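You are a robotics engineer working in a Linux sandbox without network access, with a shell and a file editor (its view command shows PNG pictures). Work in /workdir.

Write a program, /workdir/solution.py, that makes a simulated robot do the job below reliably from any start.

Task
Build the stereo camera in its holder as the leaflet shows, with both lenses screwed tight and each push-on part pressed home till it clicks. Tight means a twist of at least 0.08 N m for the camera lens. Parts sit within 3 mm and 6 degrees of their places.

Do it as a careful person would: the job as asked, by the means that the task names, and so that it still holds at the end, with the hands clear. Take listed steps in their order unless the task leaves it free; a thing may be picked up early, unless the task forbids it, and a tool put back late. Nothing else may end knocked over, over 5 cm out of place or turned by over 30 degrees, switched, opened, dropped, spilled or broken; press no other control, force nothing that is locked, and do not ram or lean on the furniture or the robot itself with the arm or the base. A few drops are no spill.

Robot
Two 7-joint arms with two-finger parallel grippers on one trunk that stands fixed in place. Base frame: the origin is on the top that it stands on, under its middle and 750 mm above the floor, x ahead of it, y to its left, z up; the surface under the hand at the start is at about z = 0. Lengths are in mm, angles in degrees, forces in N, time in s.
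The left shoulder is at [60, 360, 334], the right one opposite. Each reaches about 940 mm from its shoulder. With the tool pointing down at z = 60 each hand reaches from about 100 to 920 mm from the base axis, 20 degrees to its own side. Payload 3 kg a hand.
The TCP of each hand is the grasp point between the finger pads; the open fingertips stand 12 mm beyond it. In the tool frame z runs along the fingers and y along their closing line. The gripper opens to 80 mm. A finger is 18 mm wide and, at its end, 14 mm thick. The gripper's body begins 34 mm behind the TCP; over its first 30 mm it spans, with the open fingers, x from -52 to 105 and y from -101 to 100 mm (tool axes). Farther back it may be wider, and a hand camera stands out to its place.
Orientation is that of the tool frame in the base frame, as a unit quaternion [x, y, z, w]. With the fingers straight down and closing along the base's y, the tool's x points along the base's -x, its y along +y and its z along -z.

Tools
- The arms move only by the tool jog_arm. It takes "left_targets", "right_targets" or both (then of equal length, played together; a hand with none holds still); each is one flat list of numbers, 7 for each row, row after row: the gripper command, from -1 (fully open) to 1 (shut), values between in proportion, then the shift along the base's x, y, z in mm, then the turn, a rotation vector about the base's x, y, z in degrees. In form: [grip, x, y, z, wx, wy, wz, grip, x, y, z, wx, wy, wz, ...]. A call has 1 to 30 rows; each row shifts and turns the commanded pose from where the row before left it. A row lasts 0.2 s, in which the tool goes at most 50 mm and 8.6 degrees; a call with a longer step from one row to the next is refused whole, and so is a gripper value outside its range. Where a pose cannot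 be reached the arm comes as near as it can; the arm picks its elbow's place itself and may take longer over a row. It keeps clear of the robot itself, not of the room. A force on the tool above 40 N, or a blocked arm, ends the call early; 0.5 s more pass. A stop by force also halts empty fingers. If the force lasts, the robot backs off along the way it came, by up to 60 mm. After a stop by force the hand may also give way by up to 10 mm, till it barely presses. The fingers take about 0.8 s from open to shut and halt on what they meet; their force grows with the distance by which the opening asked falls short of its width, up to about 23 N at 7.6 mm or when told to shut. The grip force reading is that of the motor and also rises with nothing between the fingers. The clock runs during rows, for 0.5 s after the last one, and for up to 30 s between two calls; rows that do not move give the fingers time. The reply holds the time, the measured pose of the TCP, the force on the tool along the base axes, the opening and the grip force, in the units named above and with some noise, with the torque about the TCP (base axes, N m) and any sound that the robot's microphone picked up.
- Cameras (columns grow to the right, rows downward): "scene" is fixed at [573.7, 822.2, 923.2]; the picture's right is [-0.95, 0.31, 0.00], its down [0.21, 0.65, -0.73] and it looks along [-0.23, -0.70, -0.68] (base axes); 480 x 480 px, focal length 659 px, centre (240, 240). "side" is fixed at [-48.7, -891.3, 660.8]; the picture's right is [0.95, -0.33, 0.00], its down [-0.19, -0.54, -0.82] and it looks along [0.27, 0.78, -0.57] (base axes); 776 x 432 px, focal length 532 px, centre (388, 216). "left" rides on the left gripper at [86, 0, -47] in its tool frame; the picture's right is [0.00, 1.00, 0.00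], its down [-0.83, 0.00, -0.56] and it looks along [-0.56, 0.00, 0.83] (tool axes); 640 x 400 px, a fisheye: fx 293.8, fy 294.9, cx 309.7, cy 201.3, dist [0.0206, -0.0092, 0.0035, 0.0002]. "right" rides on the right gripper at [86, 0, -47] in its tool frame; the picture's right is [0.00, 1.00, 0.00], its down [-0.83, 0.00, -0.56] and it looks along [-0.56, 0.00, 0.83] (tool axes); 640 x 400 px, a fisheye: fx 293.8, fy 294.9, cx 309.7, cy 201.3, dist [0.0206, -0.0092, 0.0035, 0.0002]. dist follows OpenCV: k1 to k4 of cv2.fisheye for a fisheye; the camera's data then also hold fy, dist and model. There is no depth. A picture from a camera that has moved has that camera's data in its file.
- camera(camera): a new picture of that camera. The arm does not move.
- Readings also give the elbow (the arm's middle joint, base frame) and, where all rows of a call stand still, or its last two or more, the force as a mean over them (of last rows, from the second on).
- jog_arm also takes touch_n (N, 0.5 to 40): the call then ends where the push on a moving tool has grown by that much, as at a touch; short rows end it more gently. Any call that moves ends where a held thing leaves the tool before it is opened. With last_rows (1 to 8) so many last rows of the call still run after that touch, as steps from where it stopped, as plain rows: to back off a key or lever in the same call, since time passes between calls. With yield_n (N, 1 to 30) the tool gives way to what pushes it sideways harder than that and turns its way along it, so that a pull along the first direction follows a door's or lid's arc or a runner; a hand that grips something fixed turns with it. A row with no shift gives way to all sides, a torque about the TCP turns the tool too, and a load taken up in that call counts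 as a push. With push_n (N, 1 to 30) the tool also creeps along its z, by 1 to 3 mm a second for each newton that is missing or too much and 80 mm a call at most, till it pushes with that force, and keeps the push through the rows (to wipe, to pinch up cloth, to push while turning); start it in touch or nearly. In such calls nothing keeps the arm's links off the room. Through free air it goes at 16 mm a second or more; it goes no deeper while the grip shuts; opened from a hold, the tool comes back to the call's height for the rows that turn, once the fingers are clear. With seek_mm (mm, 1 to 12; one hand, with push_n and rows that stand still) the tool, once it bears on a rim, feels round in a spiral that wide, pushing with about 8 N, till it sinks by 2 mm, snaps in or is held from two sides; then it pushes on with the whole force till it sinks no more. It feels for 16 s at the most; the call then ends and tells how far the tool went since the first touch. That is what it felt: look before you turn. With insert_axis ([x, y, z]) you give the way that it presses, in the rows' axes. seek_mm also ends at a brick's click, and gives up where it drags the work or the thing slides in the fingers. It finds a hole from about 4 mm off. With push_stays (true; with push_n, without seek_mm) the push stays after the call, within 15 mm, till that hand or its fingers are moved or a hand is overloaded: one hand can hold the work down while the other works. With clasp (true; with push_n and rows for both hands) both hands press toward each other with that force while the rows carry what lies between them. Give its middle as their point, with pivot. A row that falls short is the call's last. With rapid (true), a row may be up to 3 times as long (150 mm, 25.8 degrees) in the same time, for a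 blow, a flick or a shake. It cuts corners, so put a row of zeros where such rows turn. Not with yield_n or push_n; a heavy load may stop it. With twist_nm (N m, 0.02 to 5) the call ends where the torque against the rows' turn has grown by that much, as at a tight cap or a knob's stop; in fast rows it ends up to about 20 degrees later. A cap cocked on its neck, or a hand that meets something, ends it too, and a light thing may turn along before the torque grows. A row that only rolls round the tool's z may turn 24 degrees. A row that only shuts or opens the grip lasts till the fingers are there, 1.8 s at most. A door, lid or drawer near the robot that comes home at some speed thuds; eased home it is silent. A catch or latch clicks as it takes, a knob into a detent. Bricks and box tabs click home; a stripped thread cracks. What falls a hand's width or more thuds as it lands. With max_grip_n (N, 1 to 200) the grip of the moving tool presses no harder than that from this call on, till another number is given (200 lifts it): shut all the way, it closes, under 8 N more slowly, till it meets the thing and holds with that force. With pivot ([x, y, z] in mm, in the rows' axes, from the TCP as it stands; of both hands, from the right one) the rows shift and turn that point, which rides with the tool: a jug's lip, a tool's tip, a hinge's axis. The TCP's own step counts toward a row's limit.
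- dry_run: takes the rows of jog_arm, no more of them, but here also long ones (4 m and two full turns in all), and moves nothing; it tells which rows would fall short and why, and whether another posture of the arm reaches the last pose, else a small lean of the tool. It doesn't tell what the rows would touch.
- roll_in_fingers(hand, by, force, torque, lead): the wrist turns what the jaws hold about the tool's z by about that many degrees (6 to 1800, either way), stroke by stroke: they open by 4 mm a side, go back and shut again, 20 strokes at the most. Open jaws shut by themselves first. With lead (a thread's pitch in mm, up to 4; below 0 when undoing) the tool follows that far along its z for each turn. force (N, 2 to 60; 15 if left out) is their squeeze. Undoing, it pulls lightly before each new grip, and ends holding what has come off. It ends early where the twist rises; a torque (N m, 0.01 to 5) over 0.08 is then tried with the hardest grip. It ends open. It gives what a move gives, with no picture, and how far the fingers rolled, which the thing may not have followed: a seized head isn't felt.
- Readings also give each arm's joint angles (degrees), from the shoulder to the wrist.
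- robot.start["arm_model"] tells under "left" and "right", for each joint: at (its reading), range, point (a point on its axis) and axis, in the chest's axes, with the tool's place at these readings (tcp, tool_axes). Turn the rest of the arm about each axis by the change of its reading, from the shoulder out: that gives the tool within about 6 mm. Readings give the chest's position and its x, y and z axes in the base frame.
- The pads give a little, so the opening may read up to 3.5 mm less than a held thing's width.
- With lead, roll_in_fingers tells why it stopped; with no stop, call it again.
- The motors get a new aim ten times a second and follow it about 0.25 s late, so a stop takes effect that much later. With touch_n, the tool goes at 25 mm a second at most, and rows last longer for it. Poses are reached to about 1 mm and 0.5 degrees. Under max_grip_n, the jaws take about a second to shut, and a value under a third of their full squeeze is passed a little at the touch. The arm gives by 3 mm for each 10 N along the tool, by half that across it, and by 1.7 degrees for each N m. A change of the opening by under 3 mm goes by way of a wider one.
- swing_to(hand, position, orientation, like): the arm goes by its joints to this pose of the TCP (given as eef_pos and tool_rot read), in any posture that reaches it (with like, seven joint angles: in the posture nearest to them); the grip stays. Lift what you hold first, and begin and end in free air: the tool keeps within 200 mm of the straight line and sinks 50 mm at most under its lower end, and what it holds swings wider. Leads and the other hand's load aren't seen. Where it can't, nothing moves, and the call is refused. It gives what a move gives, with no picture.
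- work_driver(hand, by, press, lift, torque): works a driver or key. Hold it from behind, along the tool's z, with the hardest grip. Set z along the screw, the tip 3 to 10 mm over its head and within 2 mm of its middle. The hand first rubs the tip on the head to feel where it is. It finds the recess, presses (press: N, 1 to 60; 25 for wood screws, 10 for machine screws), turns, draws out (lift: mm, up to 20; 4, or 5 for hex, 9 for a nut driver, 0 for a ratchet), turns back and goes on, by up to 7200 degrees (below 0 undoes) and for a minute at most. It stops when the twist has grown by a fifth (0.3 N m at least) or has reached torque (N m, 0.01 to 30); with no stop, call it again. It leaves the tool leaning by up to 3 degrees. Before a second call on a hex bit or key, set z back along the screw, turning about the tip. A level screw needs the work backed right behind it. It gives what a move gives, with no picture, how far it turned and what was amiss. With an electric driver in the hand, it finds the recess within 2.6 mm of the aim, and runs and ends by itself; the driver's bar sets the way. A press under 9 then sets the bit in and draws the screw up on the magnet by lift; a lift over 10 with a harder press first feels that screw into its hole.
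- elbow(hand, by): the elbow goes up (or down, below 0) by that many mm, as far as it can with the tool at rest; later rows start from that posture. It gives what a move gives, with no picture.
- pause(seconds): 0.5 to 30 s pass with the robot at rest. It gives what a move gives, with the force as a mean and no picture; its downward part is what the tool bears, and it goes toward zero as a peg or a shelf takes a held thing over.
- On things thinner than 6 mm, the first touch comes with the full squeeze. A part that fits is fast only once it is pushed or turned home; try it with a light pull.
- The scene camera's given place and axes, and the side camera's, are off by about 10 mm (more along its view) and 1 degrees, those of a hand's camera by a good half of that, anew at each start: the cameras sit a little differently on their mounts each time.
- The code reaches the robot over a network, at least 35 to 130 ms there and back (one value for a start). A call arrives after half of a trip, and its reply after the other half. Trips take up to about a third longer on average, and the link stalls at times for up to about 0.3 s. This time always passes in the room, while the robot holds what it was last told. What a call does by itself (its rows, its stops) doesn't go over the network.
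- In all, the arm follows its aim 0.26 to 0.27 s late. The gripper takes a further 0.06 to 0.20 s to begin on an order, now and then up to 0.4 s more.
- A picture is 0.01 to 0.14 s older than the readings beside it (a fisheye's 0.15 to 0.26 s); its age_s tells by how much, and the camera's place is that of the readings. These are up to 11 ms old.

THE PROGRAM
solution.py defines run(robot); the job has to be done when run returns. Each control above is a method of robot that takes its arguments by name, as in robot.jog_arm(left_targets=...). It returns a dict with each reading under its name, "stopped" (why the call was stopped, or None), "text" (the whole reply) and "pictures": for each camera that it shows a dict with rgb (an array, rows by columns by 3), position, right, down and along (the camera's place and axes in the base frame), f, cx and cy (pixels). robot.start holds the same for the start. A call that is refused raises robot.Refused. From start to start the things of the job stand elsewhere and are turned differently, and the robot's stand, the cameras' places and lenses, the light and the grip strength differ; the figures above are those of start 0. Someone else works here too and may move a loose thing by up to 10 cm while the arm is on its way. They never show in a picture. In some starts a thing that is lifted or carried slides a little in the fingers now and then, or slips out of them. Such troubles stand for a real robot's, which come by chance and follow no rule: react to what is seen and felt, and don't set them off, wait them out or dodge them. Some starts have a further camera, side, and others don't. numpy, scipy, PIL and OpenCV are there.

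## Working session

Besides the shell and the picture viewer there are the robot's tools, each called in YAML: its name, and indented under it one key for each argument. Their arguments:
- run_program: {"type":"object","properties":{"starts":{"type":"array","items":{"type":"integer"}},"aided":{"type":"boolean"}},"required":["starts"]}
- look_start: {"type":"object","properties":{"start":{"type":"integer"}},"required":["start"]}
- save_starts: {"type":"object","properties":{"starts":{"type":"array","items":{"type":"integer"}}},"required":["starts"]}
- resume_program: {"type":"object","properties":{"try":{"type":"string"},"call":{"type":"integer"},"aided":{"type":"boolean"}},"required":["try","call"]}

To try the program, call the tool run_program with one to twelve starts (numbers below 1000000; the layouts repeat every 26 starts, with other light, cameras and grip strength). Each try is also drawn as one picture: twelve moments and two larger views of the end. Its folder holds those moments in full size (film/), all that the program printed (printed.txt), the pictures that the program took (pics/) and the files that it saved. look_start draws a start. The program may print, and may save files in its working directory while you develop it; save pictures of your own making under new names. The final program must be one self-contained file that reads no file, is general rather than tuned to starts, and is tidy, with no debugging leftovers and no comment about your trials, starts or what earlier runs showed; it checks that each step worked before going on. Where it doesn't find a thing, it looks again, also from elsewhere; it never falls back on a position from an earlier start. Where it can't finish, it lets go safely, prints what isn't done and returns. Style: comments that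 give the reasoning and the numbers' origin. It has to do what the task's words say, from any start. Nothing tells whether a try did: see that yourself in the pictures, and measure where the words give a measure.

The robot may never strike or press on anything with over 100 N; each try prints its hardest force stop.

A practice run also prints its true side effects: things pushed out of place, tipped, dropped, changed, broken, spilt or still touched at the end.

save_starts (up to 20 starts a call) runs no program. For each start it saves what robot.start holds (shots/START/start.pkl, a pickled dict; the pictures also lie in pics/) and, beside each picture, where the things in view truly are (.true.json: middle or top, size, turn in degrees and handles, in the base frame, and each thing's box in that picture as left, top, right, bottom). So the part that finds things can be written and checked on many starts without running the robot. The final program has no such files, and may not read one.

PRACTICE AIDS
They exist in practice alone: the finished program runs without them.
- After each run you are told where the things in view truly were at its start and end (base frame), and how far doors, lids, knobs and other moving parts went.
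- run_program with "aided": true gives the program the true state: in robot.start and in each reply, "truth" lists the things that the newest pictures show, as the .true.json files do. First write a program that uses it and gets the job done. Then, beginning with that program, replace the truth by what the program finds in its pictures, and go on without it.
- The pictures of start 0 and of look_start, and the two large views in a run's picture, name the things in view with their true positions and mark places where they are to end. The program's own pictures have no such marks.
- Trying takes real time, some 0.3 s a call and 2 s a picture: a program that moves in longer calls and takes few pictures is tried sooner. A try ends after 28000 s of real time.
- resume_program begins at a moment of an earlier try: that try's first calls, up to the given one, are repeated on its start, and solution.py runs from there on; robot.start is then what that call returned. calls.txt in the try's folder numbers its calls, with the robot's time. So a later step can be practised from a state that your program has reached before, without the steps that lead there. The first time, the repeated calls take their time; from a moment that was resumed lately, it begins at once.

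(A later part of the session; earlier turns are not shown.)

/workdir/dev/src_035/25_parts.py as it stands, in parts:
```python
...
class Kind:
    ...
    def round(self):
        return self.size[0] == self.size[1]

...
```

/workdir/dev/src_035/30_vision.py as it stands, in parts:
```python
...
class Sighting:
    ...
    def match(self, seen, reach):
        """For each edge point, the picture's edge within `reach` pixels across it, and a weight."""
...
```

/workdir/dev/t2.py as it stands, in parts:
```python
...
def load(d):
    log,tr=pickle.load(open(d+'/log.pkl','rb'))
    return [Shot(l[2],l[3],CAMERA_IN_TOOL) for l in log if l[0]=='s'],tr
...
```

View /workdir/v/m.png

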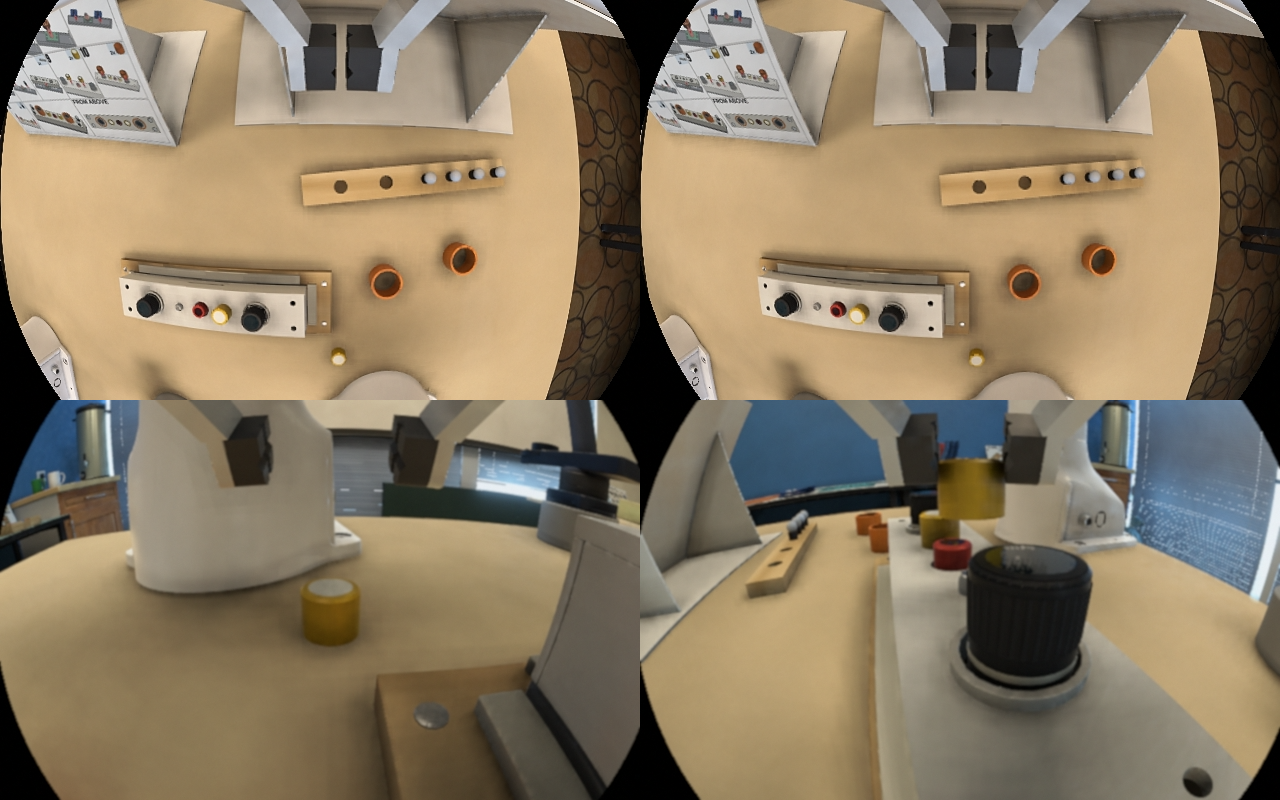

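```bash
cd /workdir && python - <<'EOF'
import glob,re,numpy as np
n=0; runs=0
for f in sorted(glob.glob('runs/02[3-9]_*/spy.txt')+glob.glob('runs/03*/spy.txt')):
    last={}; pend=None; runs+=1
    for l in open(f):
        m=re.match(r'\s+# PLAN (.*?) \[(.*?)\]',l)
        if m:
            p=np.array(m[2].split(),float)
            if pend and pend[0]==m[1]:
                d=np.linalg.norm(p-pend[1]); r=lambda p:np.hypot(p[0]-60,abs(p[1])-360)
                print(f[5:18],m[1].ljust(18),pend[1].round(),p.round(),'d %.0f'%d,'r %.0f > %.0f'%(r(pend[1]),r(p))); pend=None; n+=1
            last[m[1]]=p
        m=re.match(r'\s+# TROUBLE the (.*?) is no longer where',l)
        if m: pend=(m[1],last[m[1]])
print(n,runs)
EOF
python - <<'EOF'
import glob,json,numpy as np
out=[]
for d in sorted(glob.glob('/workdir/shots/*'),key=lambda d:int(d.split('/')[-1])):
    T={}
    for f in glob.glob(d+'/**/*.true.json',recursive=True):
        J=json.load(open(f)); J=J if isinstance(J,list) else J.get('things',J)
        for t in J: T[t['name'],tuple(t.get('centre') or t.get('middle'))]=1
    r=sorted((round(float(np.hypot(c[0]-60,abs(c[1])-360))),n.split()[-1]) for n,c in T)
    out.append('%s:%s'%(d.split('/')[-1],r[:2]))
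print('\n'.join(out[:30]))
EOF
```

```text
0:[(131, 'projector'), (242, 'hood')]
1:[(127, 'module'), (201, 'sink')]
2:[(152, 'projector'), (211, 'hood')]
3:[(129, 'lamp'), (155, 'sink')]
4:[(120, 'lamp'), (151, 'projector')]
5:[(124, 'lamp'), (148, 'projector')]
6:[(165, 'lamp'), (174, 'sink')]
7:[(150, 'sink'), (202, 'projector')]
8:[(143, 'projector'), (143, 'sink')]
9:[(136, 'lamp'), (168, 'sink')]
10:[(128, 'module'), (202, 'sink')]
11:[(155, 'lamp'), (161, 'sink')]
12:[(125, 'module'), (171, 'projector')]
13:[(156, 'projector'), (168, 'sink')]
14:[(161, 'lamp'), (168, 'sink')]
15:[(134, 'projector'), (148, 'lamp')]
16:[(149, 'lamp'), (160, 'projector')]
17:[(113, 'lamp'), (175, 'sink')]
18:[(130, 'lamp'), (150, 'projector')]
19:[(156, 'sink'), (193, 'module')]
20:[(129, 'lamp'), (155, 'module')]
21:[(146, 'module'), (158, 'projector')]
22:[(127, 'lamp'), (147, 'projector')]
23:[(150, 'projector'), (159, 'sink')]
24:[(124, 'sink'), (149, 'lamp')]
25:[(182, 'module'), (216, 'sink')]Traceback (most recent call last):
  File "<stdin>", line 14, in <module>
KeyError: 'work lamp'
```

```bash
cd /workdir; cmp solution.py dev/final_040.py && echo same; wc solution.py; ls runs | tail -15; python -m py_compile solution.py && echo compiles; grep -n -i -E "open\(|truth|imwrite|pickle|run 0|start [0-9]|trial|debug" solution.py | head -20
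```

```text
same
  2357  15908 126917 solution.py
039_start240
039_start242
039_start244
040_start246
040_start247
040_start248
040_start249
040_start250
040_start251
040_start252
040_start253
040_start254
040_start255
040_start256
040_start257
compiles
```

```bash
cd /workdir; sed -n 1,520p solution.py
```

```text
"""Builds the stereo camera in its holder, in the leaflet's order.

Both hand cameras look the bench over from high up and are calibrated on the holder. Parts are found by
their colours and placed exactly by fitting the edges of their shapes. For each part the planner chooses
a hand and a grasp that have room both where it lies and at its seat, if need be by way of a spare place.
Parts are lowered by touch, push-on parts are pressed till their click is heard, and the lenses are turned
till the twist rises. Every step is checked. After any trouble the hands are freed and the bench is looked
over again, and a part that has fallen is sought and stood up.
"""

import collections
import contextlib
import copy
import functools
import itertools
import math
import re
from dataclasses import dataclass, replace

import cv2
import numpy as np
from scipy.ndimage import grey_opening, minimum_filter1d
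from scipy.spatial.transform import Rotation


# ---------------------------------------------------------------------------------------------
# Poses (4 x 4 matrices; mm and degrees throughout)
# ---------------------------------------------------------------------------------------------

def pose(x=0.0, y=0.0, z=0.0, rx=0.0, ry=0.0, rz=0.0):
    """A shift, and a turn given as a rotation vector."""
    m = np.eye(4)
    m[:3, :3] = cv2.Rodrigues(np.radians(np.array([rx, ry, rz], float)))[0]
    m[:3, 3] = x, y, z
    return m


def inverse(m):
    out = np.eye(4)
    out[:3, :3] = m[:3, :3].T
    out[:3, 3] = -m[:3, :3].T @ m[:3, 3]
    return out


def carry(m, points):
    return np.asarray(points, float) @ m[:3, :3].T + m[:3, 3]


def shifted(m, x=0.0, y=0.0, z=0.0):
    """The same pose, moved along the base axes."""
    out = m.copy()
    out[:3, 3] += x, y, z
    return out


def turn_between(a, b):
    """The rotation vector, about the base axes, that takes pose a to pose b."""
    return Rotation.from_matrix(b[:3, :3] @ a[:3, :3].T).as_rotvec(degrees=True)


def yaw_of(m):
    """The heading of a pose, read from its y axis, which a tool pointing down shares with the base."""
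    return math.degrees(math.atan2(-m[0, 1], m[1, 1]))


def tilt_of(m):
    """0 for a part that stands upright, 180 for one that is upside down."""
    return math.degrees(math.acos(np.clip(m[2, 2], -1, 1)))


def tip_of(tool):
    return math.degrees(math.atan2(tool[2, 0], -tool[2, 2]))


def wrap(angle, period=360.0):
    return (angle + period / 2) % period - period / 2


def apart(a, b):
    """The distance between two poses, seen from above."""
    return math.hypot(a[0, 3] - b[0, 3], a[1, 3] - b[1, 3])


def tool_down(x, y, z, yaw=0.0, tip=0.0):
    """Fingers down; at yaw 0 the camera trails toward the robot. A tip swings the fingers toward
    the camera's side, so that the hand leans the other way and the camera rises."""
    return pose(x, y, z, rz=yaw) @ pose(ry=180.0 + tip)




# ---------------------------------------------------------------------------------------------
# Shapes: a few solids and the edges that a picture shows of them
# ---------------------------------------------------------------------------------------------

class Shape:
    """Built up by chained calls. The origin is the middle of the underside, z is up."""

    def __init__(self, spacing=2.0):
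        self.spacing = spacing          # between two sample points on an edge
        self.boxes, self.drums, self.balls, self.outlined_drums = [], [], [], []
        self.points, self.tangents = np.zeros((0, 3)), np.zeros((0, 3))

    def _add(self, points, tangents):
        self.points = np.vstack([self.points, points])
        self.tangents = np.vstack([self.tangents, tangents])
        return self

    def line(self, a, b):
        a, b = np.array(a, float), np.array(b, float)
        length = np.linalg.norm(b - a)
        count = max(1, int(length / self.spacing - 0.37))
        along = (np.arange(count) + 1.0) / (count + 1.0)
        return self._add(a + along[:, None] * (b - a), np.tile((b - a) / length, (count, 1)))

    def frame(self, length, width, z, x=0.0, y=0.0):
        corners = [(x + i * length / 2, y + j * width / 2, z) for i, j in ((1, 1), (-1, 1), (-1, -1), (1, -1))]
        for k in range(4):
            self.line(corners[k - 1], corners[k])
        return self

    def ring(self, diameter, z, x=0.0, y=0.0):
        count = max(8, 4 * int(diameter * math.pi / self.spacing / 4 + 0.5))
        angle = (np.arange(count) + 0.5) * 2 * math.pi / count
        c, s, zero = np.cos(angle), np.sin(angle), np.zeros(count)
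        return self._add(np.c_[x + c * diameter / 2, y + s * diameter / 2, zero + z], np.c_[-s, c, zero])

    def box(self, length, width, low, high, x=0.0, y=0.0, edges="top sides foot"):
        self.boxes.append([(x - length / 2, y - width / 2, low), (x + length / 2, y + width / 2, high)])
        if "top" in edges:
            self.frame(length, width, high, x, y)
        if "foot" in edges:
            self.frame(length, width, low, x, y)
        if "sides" in edges:
            for cx in (x - length / 2, x + length / 2):
                for cy in (y - width / 2, y + width / 2):
                    self.line((cx, cy, low), (cx, cy, high))
        return self

    def drum(self, diameter, low, high, x=0.0, y=0.0, edges="top sides foot"):
        self.drums.append((x, y, diameter / 2, low, high))
        if "top" in edges:
            self.ring(diameter, high, x, y)
        if "foot" in edges:
            self.ring(diameter, low, x, y)
        if "sides" in edges:
            self.outlined_drums.append(self.drums[-1])
        return self

    def ball(self, diameter, z):
        self.balls.append((z, diameter / 2))
        return self

    def crosswise(self):
        """The same solids, without the edges that run along x."""
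        shape, across = copy.copy(self), abs(self.tangents[:, 0]) < 0.9
        shape.points, shape.tangents = self.points[across], self.tangents[across]
        return shape

    def hulls(self):
        """For each solid, points that span it."""
        angles = np.linspace(0, 2 * math.pi, 16, endpoint=False)
        for low, high in self.boxes:
            yield np.array(list(itertools.product(*zip(low, high))), float)
        for x, y, r, low, high in self.drums + [(0, 0, r, z - r, z + r) for z, r in self.balls]:
            yield np.array([(x + r * math.cos(a), y + r * math.sin(a), z) for a in angles for z in (low, high)])

    def lowest(self, place):
        """The height of its lowest point at that pose."""
        corners = list(self.hulls())[:len(self.boxes) + len(self.drums)]
        balls = [carry(place, (0, 0, z))[2] - radius for z, radius in self.balls]
        return min([carry(place, c)[:, 2].min() for c in corners] + balls)

    def span(self):
        """Points that span all solids."""
        return np.vstack(list(self.hulls()))

    def edges(self, eye):
        """Sample points and their tangents, with the outlines that round solids have from the eye."""
        points, tangents = [self.points], [self.tangents]
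        for x, y, radius, low, high in self.outlined_drums:
            distance = math.hypot(eye[0] - x, eye[1] - y)
            if distance > 1.5 * radius:
                count = max(1, int((high - low) / self.spacing - 0.37))
                z = low + (high - low) * (np.arange(count) + 1.0) / (count + 1.0)
                for side in (1, -1):
                    angle = math.atan2(eye[1] - y, eye[0] - x) + side * math.acos(radius / distance)
                    points.append(np.c_[0 * z + x + radius * math.cos(angle), 0 * z + y + radius * math.sin(angle), z])
                    tangents.append(np.tile([0.0, 0.0, 1.0], (count, 1)))
        for z, radius in self.balls:
            sight = eye - (0.0, 0.0, z)
            distance = np.linalg.norm(sight)
            u, v = np.linalg.svd(sight[None])[2][1:]
            angle = np.linspace(0, 2 * math.pi, 32, endpoint=False)[:, None]
            sine = radius / distance
            points.append((0.0, 0.0, z) + sight * sine ** 2
                          + radius * math.sqrt(1 - sine ** 2) * (u * np.cos(angle) + v * np.sin(angle)))
            tangents.append(v * np.cos(angle) - u * np.sin(angle))
        return np.vstack(points), np.vstack(tangents)

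    def hides(self, points, eye, grow=-0.25):
        """Which points have a solid between them and the eye. Solids are shrunk a little by default,
        so that none hides its own edges."""
        way = eye - points
        way[np.abs(way) < 1e-9] = 1e-9
        hidden = np.zeros(len(points), bool)
        for low, high in self.boxes:
            a, b = (np.subtract(low, grow) - points) / way, (np.add(high, grow) - points) / way
            hidden |= np.maximum(np.minimum(a, b).max(1), 0) < np.minimum(np.maximum(a, b).min(1), 1)
        flat = (way[:, :2] ** 2).sum(1)
        for x, y, radius, low, high in self.drums:
            a, b = (low - grow - points[:, 2]) / way[:, 2], (high + grow - points[:, 2]) / way[:, 2]
            first, last = np.maximum(np.minimum(a, b), 0), np.minimum(np.maximum(a, b), 1)
            off = points[:, :2] - (x, y)
            nearest = np.clip(-(off * way[:, :2]).sum(1) / flat, first, last)
            hidden |= (first < last) & (np.linalg.norm(off + nearest[:, None] * way[:, :2], axis=1) < radius + grow)
        for z, radius in self.balls:
            off = points - (0.0, 0.0, z)
            nearest = np.clip(-(off * way).sum(1) / (way ** 2).sum(1), 0, 1)
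            hidden |= np.linalg.norm(off + nearest[:, None] * way, axis=1) < radius + grow
        return hidden




# ---------------------------------------------------------------------------------------------
# The kit. Sizes were measured in close pictures; x runs along the camera's long side.
# ---------------------------------------------------------------------------------------------

def holder_shape():
    """The screwed-down board, its four fences and the camera's back; the origin is on the table."""
    shape = Shape(3.0).box(324, 92, 0, 12, edges="").box(270, 58, 12, 19.5, edges="top")
    shape.frame(258.4, 46.1, 26.8).frame(258.4, 46.1, 19.6)
    shape.box(34.4, 10.1, 20, 26.3, edges="top").frame(35.8, 11.7, 19.6)
    for i in (1, -1):
        shape.box(250.8, 11.7, 12, 16.6, y=35.5 * i, edges="top").box(11.6, 58.7, 12, 16.6, x=141.6 * i, edges="top")
        shape.box(264, 3, 20, 26.8, y=24.55 * i, edges="").box(3, 52, 20, 26.8, x=130.7 * i, edges="")
        for j in (1, -1):
            shape.drum(5, 20, 45, 75 * i, 14.5 * j, edges="sides").ring(7.2, 12.5, 157.3 * i, 29.5 * j)
    return shape


def processor_shape():
    shape = Shape().box(53.7, 39.7, 0, 11.4).drum(7.9, 11.4, 18.5, edges="sides foot").ring(5, 19.5)
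    for i in (1, -1):
        shape.frame(6.1, 8.1, 11.4, 21 * i, 12 * i).frame(6.1, 8.1, 11.4, 21 * i, -4 * i)
    return shape


def sensor_shape():
    shape = Shape().box(37.8, 39.9, 0, 10.7).frame(16.3, 16.3, 10.7).frame(11.6, 11.6, 10.7)
    for y, z in itertools.product((14.5, -14.5), (0, 10.7)):
        shape.ring(5.9, z, y=y)
    return shape


def mount_shape():
    shape = Shape().box(38, 40, 0, 11.4).drum(21.5, 11.4, 16.6, edges="top foot").ring(17.1, 16.6).ring(17.1, 0)
    for y, z in itertools.product((14.5, -14.5), (0, 11.4)):
        shape.ring(5.9, z, y=y)
    return shape


def lens_shape():
    return Shape(1.5).drum(16, 0, 8, edges="sides foot").drum(25.7, 8.3, 41.3).ring(25.7, 19.6).ring(25.7, 22)


def cover_shape():
    shape = Shape(3.0).box(270, 58, 0, 35.8).ring(20.4, 35.8)
    for i in (1, -1):
        shape.drum(34, 35.8, 39.6, 75 * i, edges="top foot").ring(29.1, 39.6, 75 * i)
        shape.drum(10, 35.8, 41.7, 32 * i, edges="sides foot").ring(6.5, 43.2, 32 * i)
        shape.ring(6.4, 35.8, 121 * i, 17).ring(6.4, 35.8, 121 * i, -17)
    return shape


def marker_shape():
    return Shape(1.5).drum(5.6, 0, 10, edges="sides").drum(13.7, 10, 22, edges="sides foot").ball(15.8, 28.7)


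# Colours as tints (see Shot) less the table's: that way the light and the camera's cast drop out.
WHITE, GREY, BLACK = (0.25, -0.11, 0.22), (-0.72, -0.12, 0.29), (-1.2, -0.12, 0.22)
GREEN, BLUE, RED = (-0.66, -0.69, -0.1), (-0.25, -0.45, 0.65), (-0.6, 0.48, 0.0)
ORANGE, YELLOW, HOLLOW = (-0.3, 0.29, -0.23), (-0.2, 0.04, -0.33), (-1.1, 0.0, 0.0)


@dataclass(frozen=True, eq=False)
class Kind:
    name: str
    shape: Shape
    size: tuple                 # length, width, height
    face: float                 # the height at which `patches` lie
    patches: tuple              # (colour, outer, inner): a number is a circle's diameter, a pair a rectangle
    grip: float = 0.0           # the TCP's usual height over the underside while it is held
    shallow: float = 0.0        # the fingertips reach down at least to this height
    stands_at: float = 0.0      # the underside's height as supplied: lenses and markers stand in a rack

    @property
    def round(self):
        return self.size[0] == self.size[1]

    @property
    def colour(self):
        """What most of its surface shows."""
        return YELLOW if self is LAMP else self.patches[0][0]

    @property
    def middle(self):
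        """The middle of what has that colour."""
        return pose(z=self.shape.balls[0][0] if self.shape.balls else self.size[2] / 2)


HOLDER = Kind("holder", holder_shape(), (324, 92, 46), 20, ((GREY, (266, 54), 0),))
PROCESSOR = Kind("processor module", processor_shape(), (54, 40, 20), 11, ((GREEN, (52, 38), 10),), 14.5, 6.5)
PROJECTOR = Kind("pattern projector", Shape(1.5).drum(17.6, 0, 32.8).ring(11.6, 34.1).ring(8.6, 0), (18, 18, 34), 30,
                 ((RED, 18, 10),), 24, 20)
SINK = Kind("heat sink", Shape().drum(31.9, 0, 13.8).ring(19, 13.8).ring(19, 0), (32, 32, 14), 14,
            ((ORANGE, 31, 20), (HOLLOW, 14, 0)), 14.5, 8)
SENSOR = Kind("image sensor", sensor_shape(), (38, 40, 11), 11, ((BLUE, (36, 38), (18, 18)),), 14.5, 5.5)
MOUNT = Kind("lens mount", mount_shape(), (38, 40, 17), 12, ((WHITE, (36, 38), 22), (HOLLOW, 13, 0)), 14.5, 6.5)
LENS = Kind("camera lens", lens_shape(), (26, 26, 42), 36, ((BLACK, 26, 14),), 32, 28, 8)
COVER = Kind("camera cover", cover_shape(), (270, 58, 43), 36, ((WHITE, (266, 54), 24), (HOLLOW, 14, 0)), 36, 29)
LAMP = Kind("work lamp", Shape(1.5).drum(21.8, 0, 17.1, edges="sides foot").ring(16, 18.1).ring(10.6, 0),
            (22, 22, 18), 18, ((WHITE, 13, 0), (YELLOW, 24, 18)), 14.5, 9.5)
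HOOD = Kind("lens hood", Shape().drum(41.7, 0, 29.8).ring(35.4, 29.8).ring(35.4, 0), (42, 42, 30), 30,
            ((ORANGE, 42, 35),), 22, 19)
MARKER = Kind("tracking marker", marker_shape(), (16, 16, 37), 30, ((WHITE, 14, 0),), 29, 21, 6)


@dataclass(frozen=True)
class Step:
    """One step of the leaflet. Heights are those of the part's underside, over the table."""
    kind: Kind
    seats: tuple                # x and y in the holder's frame
    z: float                    # once it is home
    entry: float                # how far above that it first meets its pins, peg or hole
    clicks: bool = False


MIDDLE, EYES = ((0, 0),), ((75, 0), (-75, 0))
STEPS = (Step(PROCESSOR, MIDDLE, 20, 7, clicks=True),
         Step(PROJECTOR, MIDDLE, 31.5, 9, clicks=True),
         Step(SINK, MIDDLE, 31.7, 34),
         Step(SENSOR, EYES, 20, 27),
         Step(MOUNT, EYES, 31, 16),
         Step(LENS, EYES, 43, 5),
         Step(COVER, MIDDLE, 20, 62, clicks=True),
         Step(LAMP, ((32, 0), (-32, 0)), 56, 7, clicks=True),
         Step(HOOD, EYES, 56, 26, clicks=True),
         Step(MARKER, ((121, 17), (121, -17), (-121, 17), (-121, -17)), 46, 10))
STEP_OF = {step.kind: step for step in STEPS}


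# ---------------------------------------------------------------------------------------------
# Pictures, and fitting shapes to them
# ---------------------------------------------------------------------------------------------

# The hand camera in the tool frame, as the robot's description gives it (34.25 degrees of slant).
CAMERA_IN_TOOL = pose(86.0, 0.0, -47.0, ry=-34.25) @ pose(rz=90.0)
FISHEYE_FIELD = 60.0        # degrees off the axis; the picture's corners are black from about 62 on
WIDE_FIT = (8.0, 6.0, 4.0, 3.0, 2.0, 1.5)       # how far edges are sought in each round of a fit, in pixels
EDGE_CONTRAST = 2.5         # grey levels per pixel that count as an edge, above the grain


def finger_shape(opening):
    """What the fingers hide, in the tool frame: the pads and the links that slant away above them."""
    shape = Shape()
    for side in (1, -1):
        shape.box(18, 15, -13, 12, y=side * (opening / 2 + 7.5), edges="")
        shape.box(22, 40, -45, -7, y=side * (opening / 2 + 23), edges="")
    return shape


class Shot:
    """One picture of a hand camera, with the tool's pose and the camera's seat on the tool."""

    def __init__(self, picture, tool, mount, opening):
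        self.tool, self.mount, self.fingers = tool, mount, finger_shape(opening)
        self.focal = np.float32([picture["f"], picture["fy"]])
        self.centre = np.float32([picture["cx"], picture["cy"]])
        self.dist = np.float32(picture["dist"])
        smooth = cv2.GaussianBlur(picture["rgb"].astype(np.float32), (0, 0), 0.7)
        # Tones serve for edges: brightness and two colour differences, scaled to a common exposure.
        gain = np.float32(170.0 / max(60.0, np.percentile(smooth[::4, ::4].mean(2), 80)))
        self.tones = gain * smooth @ np.float32([[0.33, 0.7, -0.4], [0.34, -0.7, -0.4], [0.33, 0.0, 0.8]])
        # Tints serve for colours: the logarithms of brightness, red over green and blue over green.
        self.tints = np.log(smooth + 6) @ np.float32([[1 / 3, 1, 0], [1 / 3, -1, -1], [1 / 3, 0, 1]])
        rows, columns = smooth.shape[:2]
        coarse = np.dstack(np.meshgrid(np.arange(2.0, columns, 4), np.arange(2.0, rows, 4)))
        far = carry(inverse(tool), self.camera[:3, 3] + 500 * self.rays(coarse)).reshape(-1, 3)
        free = self.shows(coarse) & ~self.fingers.hides(far, mount[:3, 3], 5).reshape(coarse.shape[:2])
        self.free = cv2.resize(free.astype(np.float32), (columns, rows))
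        self.table = None           # the table's tint; the hand that took the picture fills it in

    @property
    def camera(self):
        return self.tool @ self.mount

    def blurred(self, pixels):
        return cv2.GaussianBlur(self.tones, (0, 0), pixels)

    def _spread(self, angle):
        k, square = self.dist, angle * angle
        return 1 + square * (k[0] + square * (k[1] + square * (k[2] + square * k[3])))

    def pixels(self, points):
        """Where points, given in the camera's frame, fall in the picture."""
        radius = np.hypot(points[..., 0], points[..., 1]) + 1e-9
        angle = np.arctan2(radius, points[..., 2])
        return points[..., :2] * (angle * self._spread(angle) / radius)[..., None] * self.focal + self.centre

    def project(self, points):
        return self.pixels(carry(inverse(self.camera), points))

    def rays(self, pixels):
        """The directions, in the base frame, that pixels look along."""
        flat = (np.asarray(pixels, float) - self.centre) / self.focal
        reach = np.linalg.norm(flat, axis=-1) + 1e-9
        angle = reach
        for _ in range(4):
            angle = reach / self._spread(angle)
        rays = np.concatenate([flat * (np.sin(angle) / reach)[..., None], np.cos(angle)[..., None]], -1)
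        return rays @ self.camera[:3, :3].T

    def tints_at(self, points):
        """The tints at an array of points (two leading axes), and a weight that is 0 where the picture
        doesn't show them and falls to a half at 20 degrees off the vertical."""
        sight = (points - self.camera[:3, 3]).astype(np.float32)
        pixels = self.pixels(sight @ self.camera[:3, :3].astype(np.float32))
        steep = (sight[..., 2] ** 2 / np.einsum("ijk,ijk->ij", sight, sight)) ** 6
        return sample(self.tints, pixels), steep * (sample(self.free, pixels) > 0.9)

    def shows(self, pixels, margin=4):
        rows, columns = self.tones.shape[:2]
        x, y = pixels[..., 0], pixels[..., 1]
        round_part = np.linalg.norm((pixels - self.centre) / self.focal, axis=-1) < math.radians(FISHEYE_FIELD)
        return round_part & (x > margin) & (x < columns - 1 - margin) & (y > margin) & (y < rows - 1 - margin)


def sample(image, pixels):
    """The image at an array of pixel places (two leading axes), interpolated."""
    return cv2.remap(image, np.ascontiguousarray(pixels, np.float32), None, cv2.INTER_LINEAR,
                     borderMode=cv2.BORDER_REPLICATE)


class Sighting:
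    """A shape as one picture should show it. Screens are (shape, pose) pairs that may stand before it."""

    def __init__(self, shot, shape, screens=()):
        self.shot, self.shape, self.screens = shot, shape, screens

    def unhidden(self, points, seen):
        """Which of the shape's points the camera sees, with the shape at pose `seen` in its frame."""
        shot = self.shot
        in_camera = carry(seen, points)
        free = shot.shows(shot.pixels(in_camera)) & ~self.shape.hides(points, inverse(seen)[:3, 3])
        free &= ~shot.fingers.hides(carry(shot.mount, in_camera), shot.mount[:3, 3], 0.5)
        for shape, place in self.screens:
            to_screen = inverse(place) @ shot.camera
            free &= ~shape.hides(carry(to_screen, in_camera), to_screen[:3, 3], 0.3)
        return free

    def outline(self, seen):
        """The visible edge points, their pixels and their normals in the picture."""
        points, tangents = self.shape.edges(inverse(seen)[:3, 3])
        free = self.unhidden(points, seen)
        points, tangents = points[free], tangents[free]
        pixels = self.shot.pixels(carry(seen, points))
        along = self.shot.pixels(carry(seen, points + 0.1 * tangents)) - pixels
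        along /= np.linalg.norm(along, axis=1, keepdims=True) + 1e-9
        return points, pixels, np.c_[-along[:, 1], along[:, 0]]

    def match(self, seen, reach):
        """For each edge point, the picture's edge within `reach` pixels across it, and a weight."""
        points, pixels, normals = self.outline(seen)
        if not len(points):
            return points, pixels, normals, np.zeros(0)
        steps = np.arange(-reach - 1.0, reach + 1.01, 0.5)
        across = pixels[:, None] + steps[None, :, None] * normals[:, None]
        along = np.c_[normals[:, 1], -normals[:, 0]][:, None]
        profile = sum(sample(self.shot.tones, across + k * along) for k in (-1.0, 0.0, 1.0)) / 3
        slope = np.linalg.norm(profile[:, 2:] - profile[:, :-2], axis=2)
        before, here, after, steps = slope[:, :-2], slope[:, 1:-1], slope[:, 2:], steps[2:-2]
        peak = (here >= before) & (here > after) & (here > EDGE_CONTRAST)
        # Near edges are preferred to strong ones, or a bold neighbour would draw the fit away.
        best = np.argmax(peak * np.sqrt(here) * np.exp(-(steps / reach) ** 2), axis=1)
        pick = np.arange(len(points)), best
        bend = np.minimum(before[pick] - 2 * here[pick] + after[pick], -1e-6)
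        offset = steps[best] + 0.25 * np.clip((before[pick] - after[pick]) / bend, -1, 1)
        return points, pixels + offset[:, None] * normals, normals, peak[pick] * np.minimum(here[pick] / 10.0, 1.0)

    def search(self, seen, moves, apart_by):
        """How well the outline lies on the picture's edges after each of these moves (in the shape's frame).
        The picture is blurred to suit moves that are that many mm apart."""
        blur = max(1.0, round(1.2 * apart_by * self.shot.focal[0] / np.linalg.norm(seen[:3, 3])) / 2)
        points, pixels, normals = self.outline(seen)
        if len(points) < 8:
            return np.zeros(len(moves))
        stride = 1 + len(points) // 160
        points, normals = points[::stride], normals[::stride].astype(np.float32)
        moved = seen @ moves
        pixels = self.shot.pixels(points @ moved[:, :3, :3].transpose(0, 2, 1) + moved[:, None, :3, 3])
        tones = self.shot.blurred(blur)
        step = np.linalg.norm(sample(tones, pixels + blur * normals) - sample(tones, pixels - blur * normals), axis=2)
        return (step / (step + 20.0) * self.shot.shows(pixels)).mean(1)


def fit(sightings, seen_at, spread, reaches=(4.0, 3.0, 2.0, 1.5)):
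    """Finds the unknowns that lay all outlines on the pictures' edges.

    seen_at(unknowns) gives each sighting's pose in its camera's frame. The unknowns start at 0 and are
    expected within `spread`. Returns them, and the share of the visible edge points that found an edge.
    """
    unknowns, prior = np.zeros(len(spread)), np.diag(1.0 / np.square(spread))
    for reach in reaches:
        matches = [s.match(seen, reach) for s, seen in zip(sightings, seen_at(unknowns))]
        strength = np.concatenate([m[3] for m in matches])
        if len(strength) < 8:
            return unknowns, 0.0
```

```bash
cd /workdir; wc -l src/*; for d in runs/040_start2*; do echo "== $d"; ls $d | tr '\n' ' '; echo; tail -4 $d/printed.txt; done
```

```text
    10 src/00_head.txt
    79 src/10_geometry.py
   132 src/20_shapes.py
   126 src/25_parts.py
   183 src/30_vision.py
   168 src/35_finding.py
    66 src/37_fallen.py
   164 src/40_hand.py
   112 src/50_bench.py
   111 src/60_routes.py
   235 src/70_survey.py
   116 src/72_search.py
   252 src/75_plan.py
   198 src/77_rescue.py
   394 src/80_job.py
  2346 total
== runs/040_start246
calls.txt film film.png pics printed.txt solution.py 
Trouble: the processor module is no longer where it was.
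Trouble: the image sensor is no longer where it was.
The stereo camera is built.
== runs/040_start247
calls.txt film film.png pics printed.txt solution.py 
Trouble: the image sensor is no longer where it was.
The stereo camera is built.
== runs/040_start248
calls.txt film film.png pics printed.txt solution.py 
Trouble: the pattern projector is no longer where it was.
Trouble: the part slipped out of the right hand.
The stereo camera is built.
== runs/040_start249
calls.txt film film.png pics printed.txt solution.py 
The stereo camera is built.
== runs/040_start250
calls.txt film film.png pics printed.txt solution.py 
Trouble: the part slipped out of the right hand.
Trouble: the lens mount is no longer where it was.
The stereo camera is built.
== runs/040_start251
calls.txt film film.png pics printed.txt solution.py 
The stereo camera is built.
== runs/040_start252
calls.txt film film.png pics printed.txt solution.py 
Trouble: the processor module is no longer where it was.
Trouble: the part slipped out of the left hand.
The stereo camera is built.
== runs/040_start253
calls.txt film film.png pics printed.txt solution.py 
Trouble: the right arm doesn't reach where it has to go.
The stereo camera is built.
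== runs/040_start254
calls.txt film film.png pics printed.txt solution.py 
The stereo camera is built.
== runs/040_start255
calls.txt film film.png pics printed.txt solution.py 
The stereo camera is built.
== runs/040_start256
calls.txt film film.png pics printed.txt solution.py 
Trouble: the pattern projector is no longer where it was.
Trouble: no hand can bring the work lamp to its seat.
Trouble: no hand can bring the work lamp to its seat.
The stereo camera is built.
== runs/040_start257
calls.txt film film.png pics printed.txt solution.py 
Trouble: the lens mount is no longer where it was.
The stereo camera is built.
```

```bash
cd /workdir; grep -n -i -E "roll_in|twist|tight|click" solution.py; echo; grep -n -i "roll_in" runs/040_start246/calls.txt | cut -c1-400 | head; echo; head -c 1200 runs/040_start246/calls.txt
```

```text
6:Parts are lowered by touch, push-on parts are pressed till their click is heard, and the lenses are turned
7:till the twist rises. Every step is checked. After any trouble the hands are freed and the bench is looked
337:    clicks: bool = False
341:STEPS = (Step(PROCESSOR, MIDDLE, 20, 7, clicks=True),
342:         Step(PROJECTOR, MIDDLE, 31.5, 9, clicks=True),
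347:         Step(COVER, MIDDLE, 20, 62, clicks=True),
348:         Step(LAMP, ((32, 0), (-32, 0)), 56, 7, clicks=True),
349:         Step(HOOD, EYES, 56, 26, clicks=True),
856:        for sound in re.findall(r"snap|click|pop", " ".join(re.findall(r"heard:.*", reply["text"]))):
985:    fast: bool = False          # it has clicked home or been screwed tight
1078:    span, twist = math.hypot(radial, axial), hand.side * hand.polar(tool)[3]
1079:    if not (205 < span < 710 and -200 < twist < 112):
1081:    cost = max(0, 245 - span) / 10 + max(0, span - 660) / 15 + max(0, twist - 75, -165 - twist) / 15 + abs(twist) / 150
1498:        # What lies at its seat is seated, unless it still has to click.
1499:        seats = bench.empty_seats(step) if thing.fast or not step.clicks else []
1982:TWIST = 0.14                # N m; well over the 0.08 asked for, well under what a fine thread bears
2177:        if (hand.tool - goal)[2, 3] > 1.5 and kind is not LENS and not step.clicks:
2179:        if step.clicks and not press_home(hand):
2180:            raise Trouble(f"the {kind.name} doesn't click")
2185:        thing.fast = hand.latched and step.clicks
2217:    def screw_tight(self, lens):
2226:            hand.note(hand.robot.roll_in_fingers(hand=hand.name, by=by, force=15, torque=TWIST, lead=lead))
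2228:            return "twist" in hand.reply["text"]
2245:            raise Trouble(f"a camera lens isn't tight after {turned:.0f} degrees")
2251:            for thing in [t for t in self.bench.things if t.kind is step.kind and t.seated and step.clicks]:
2283:            self.screw_tight(slack[0])

436:436 723.4 s roll_in_fingers
438:438 735.5 s roll_in_fingers
440:440 748.0 s roll_in_fingers
443:443 761.3 s roll_in_fingers
445:445 773.7 s roll_in_fingers
447:447 786.0 s roll_in_fingers
450:450 799.3 s roll_in_fingers
453:453 812.2 s roll_in_fingers
456:456 825.5 s roll_in_fingers
459:459 843.8 s roll_in_fingers

1 1.0 s jog_arm
2 2.3 s jog_arm
3 7.3 s jog_arm
4 9.1 s swing_to
5 13.5 s jog_arm
6 13.6 s camera
7 16.5 s jog_arm
8 16.6 s camera
9 18.9 s jog_arm
10 19.1 s camera
11 24.0 s jog_arm
12 25.8 s swing_to
13 29.7 s jog_arm
14 29.8 s camera
15 32.7 s jog_arm
16 32.8 s camera
17 35.2 s jog_arm
18 35.3 s camera
19 44.5 s jog_arm
20 46.5 s swing_to
21 46.6 s dry_run
22 50.3 s jog_arm
23 50.4 s camera
24 50.6 s dry_run
25 54.2 s jog_arm
26 54.4 s camera
27 54.5 s dry_run
28 58.2 s jog_arm
29 58.3 s camera
30 58.6 s dry_run
31 62.3 s jog_arm
32 62.4 s camera
33 72.2 s jog_arm
34 73.7 s jog_arm
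35 73.8 s dry_run
36 80.5 s jog_arm
37 83.0 s jog_arm
38 83.1 s camera
39 83.3 s dry_run
40 87.3 s jog_arm
41 87.5 s camera
42 87.6 s dry_run
43 91.7 s jog_arm
44 91.8 s camera
45 92.0 s dry_run
46 95.6 s jog_arm
47 95.8 s camera
48 112.1 s jog_arm
49 115.0 s jog_arm
50 115.1 s dry_run
51 115.2 s dry_run
52 115.4 s dry_run
53 115.5 s dry_run
54 115.7 s dry_run
55 116.0 s dry_run
56 116.6 s dry_run
57 116.8 s dry_run
58 116.9 s dry_run
59 117.1 s dry_run
60 117.2 s dry_run
61 117.4 s dry_run
62 117.5 s dry_run
63 117.7 s dry_run
64 117.8 s dry_run
65 118.0 s dry_run
66 118.5 s dry_run
67 118.7 s dry_ru
```

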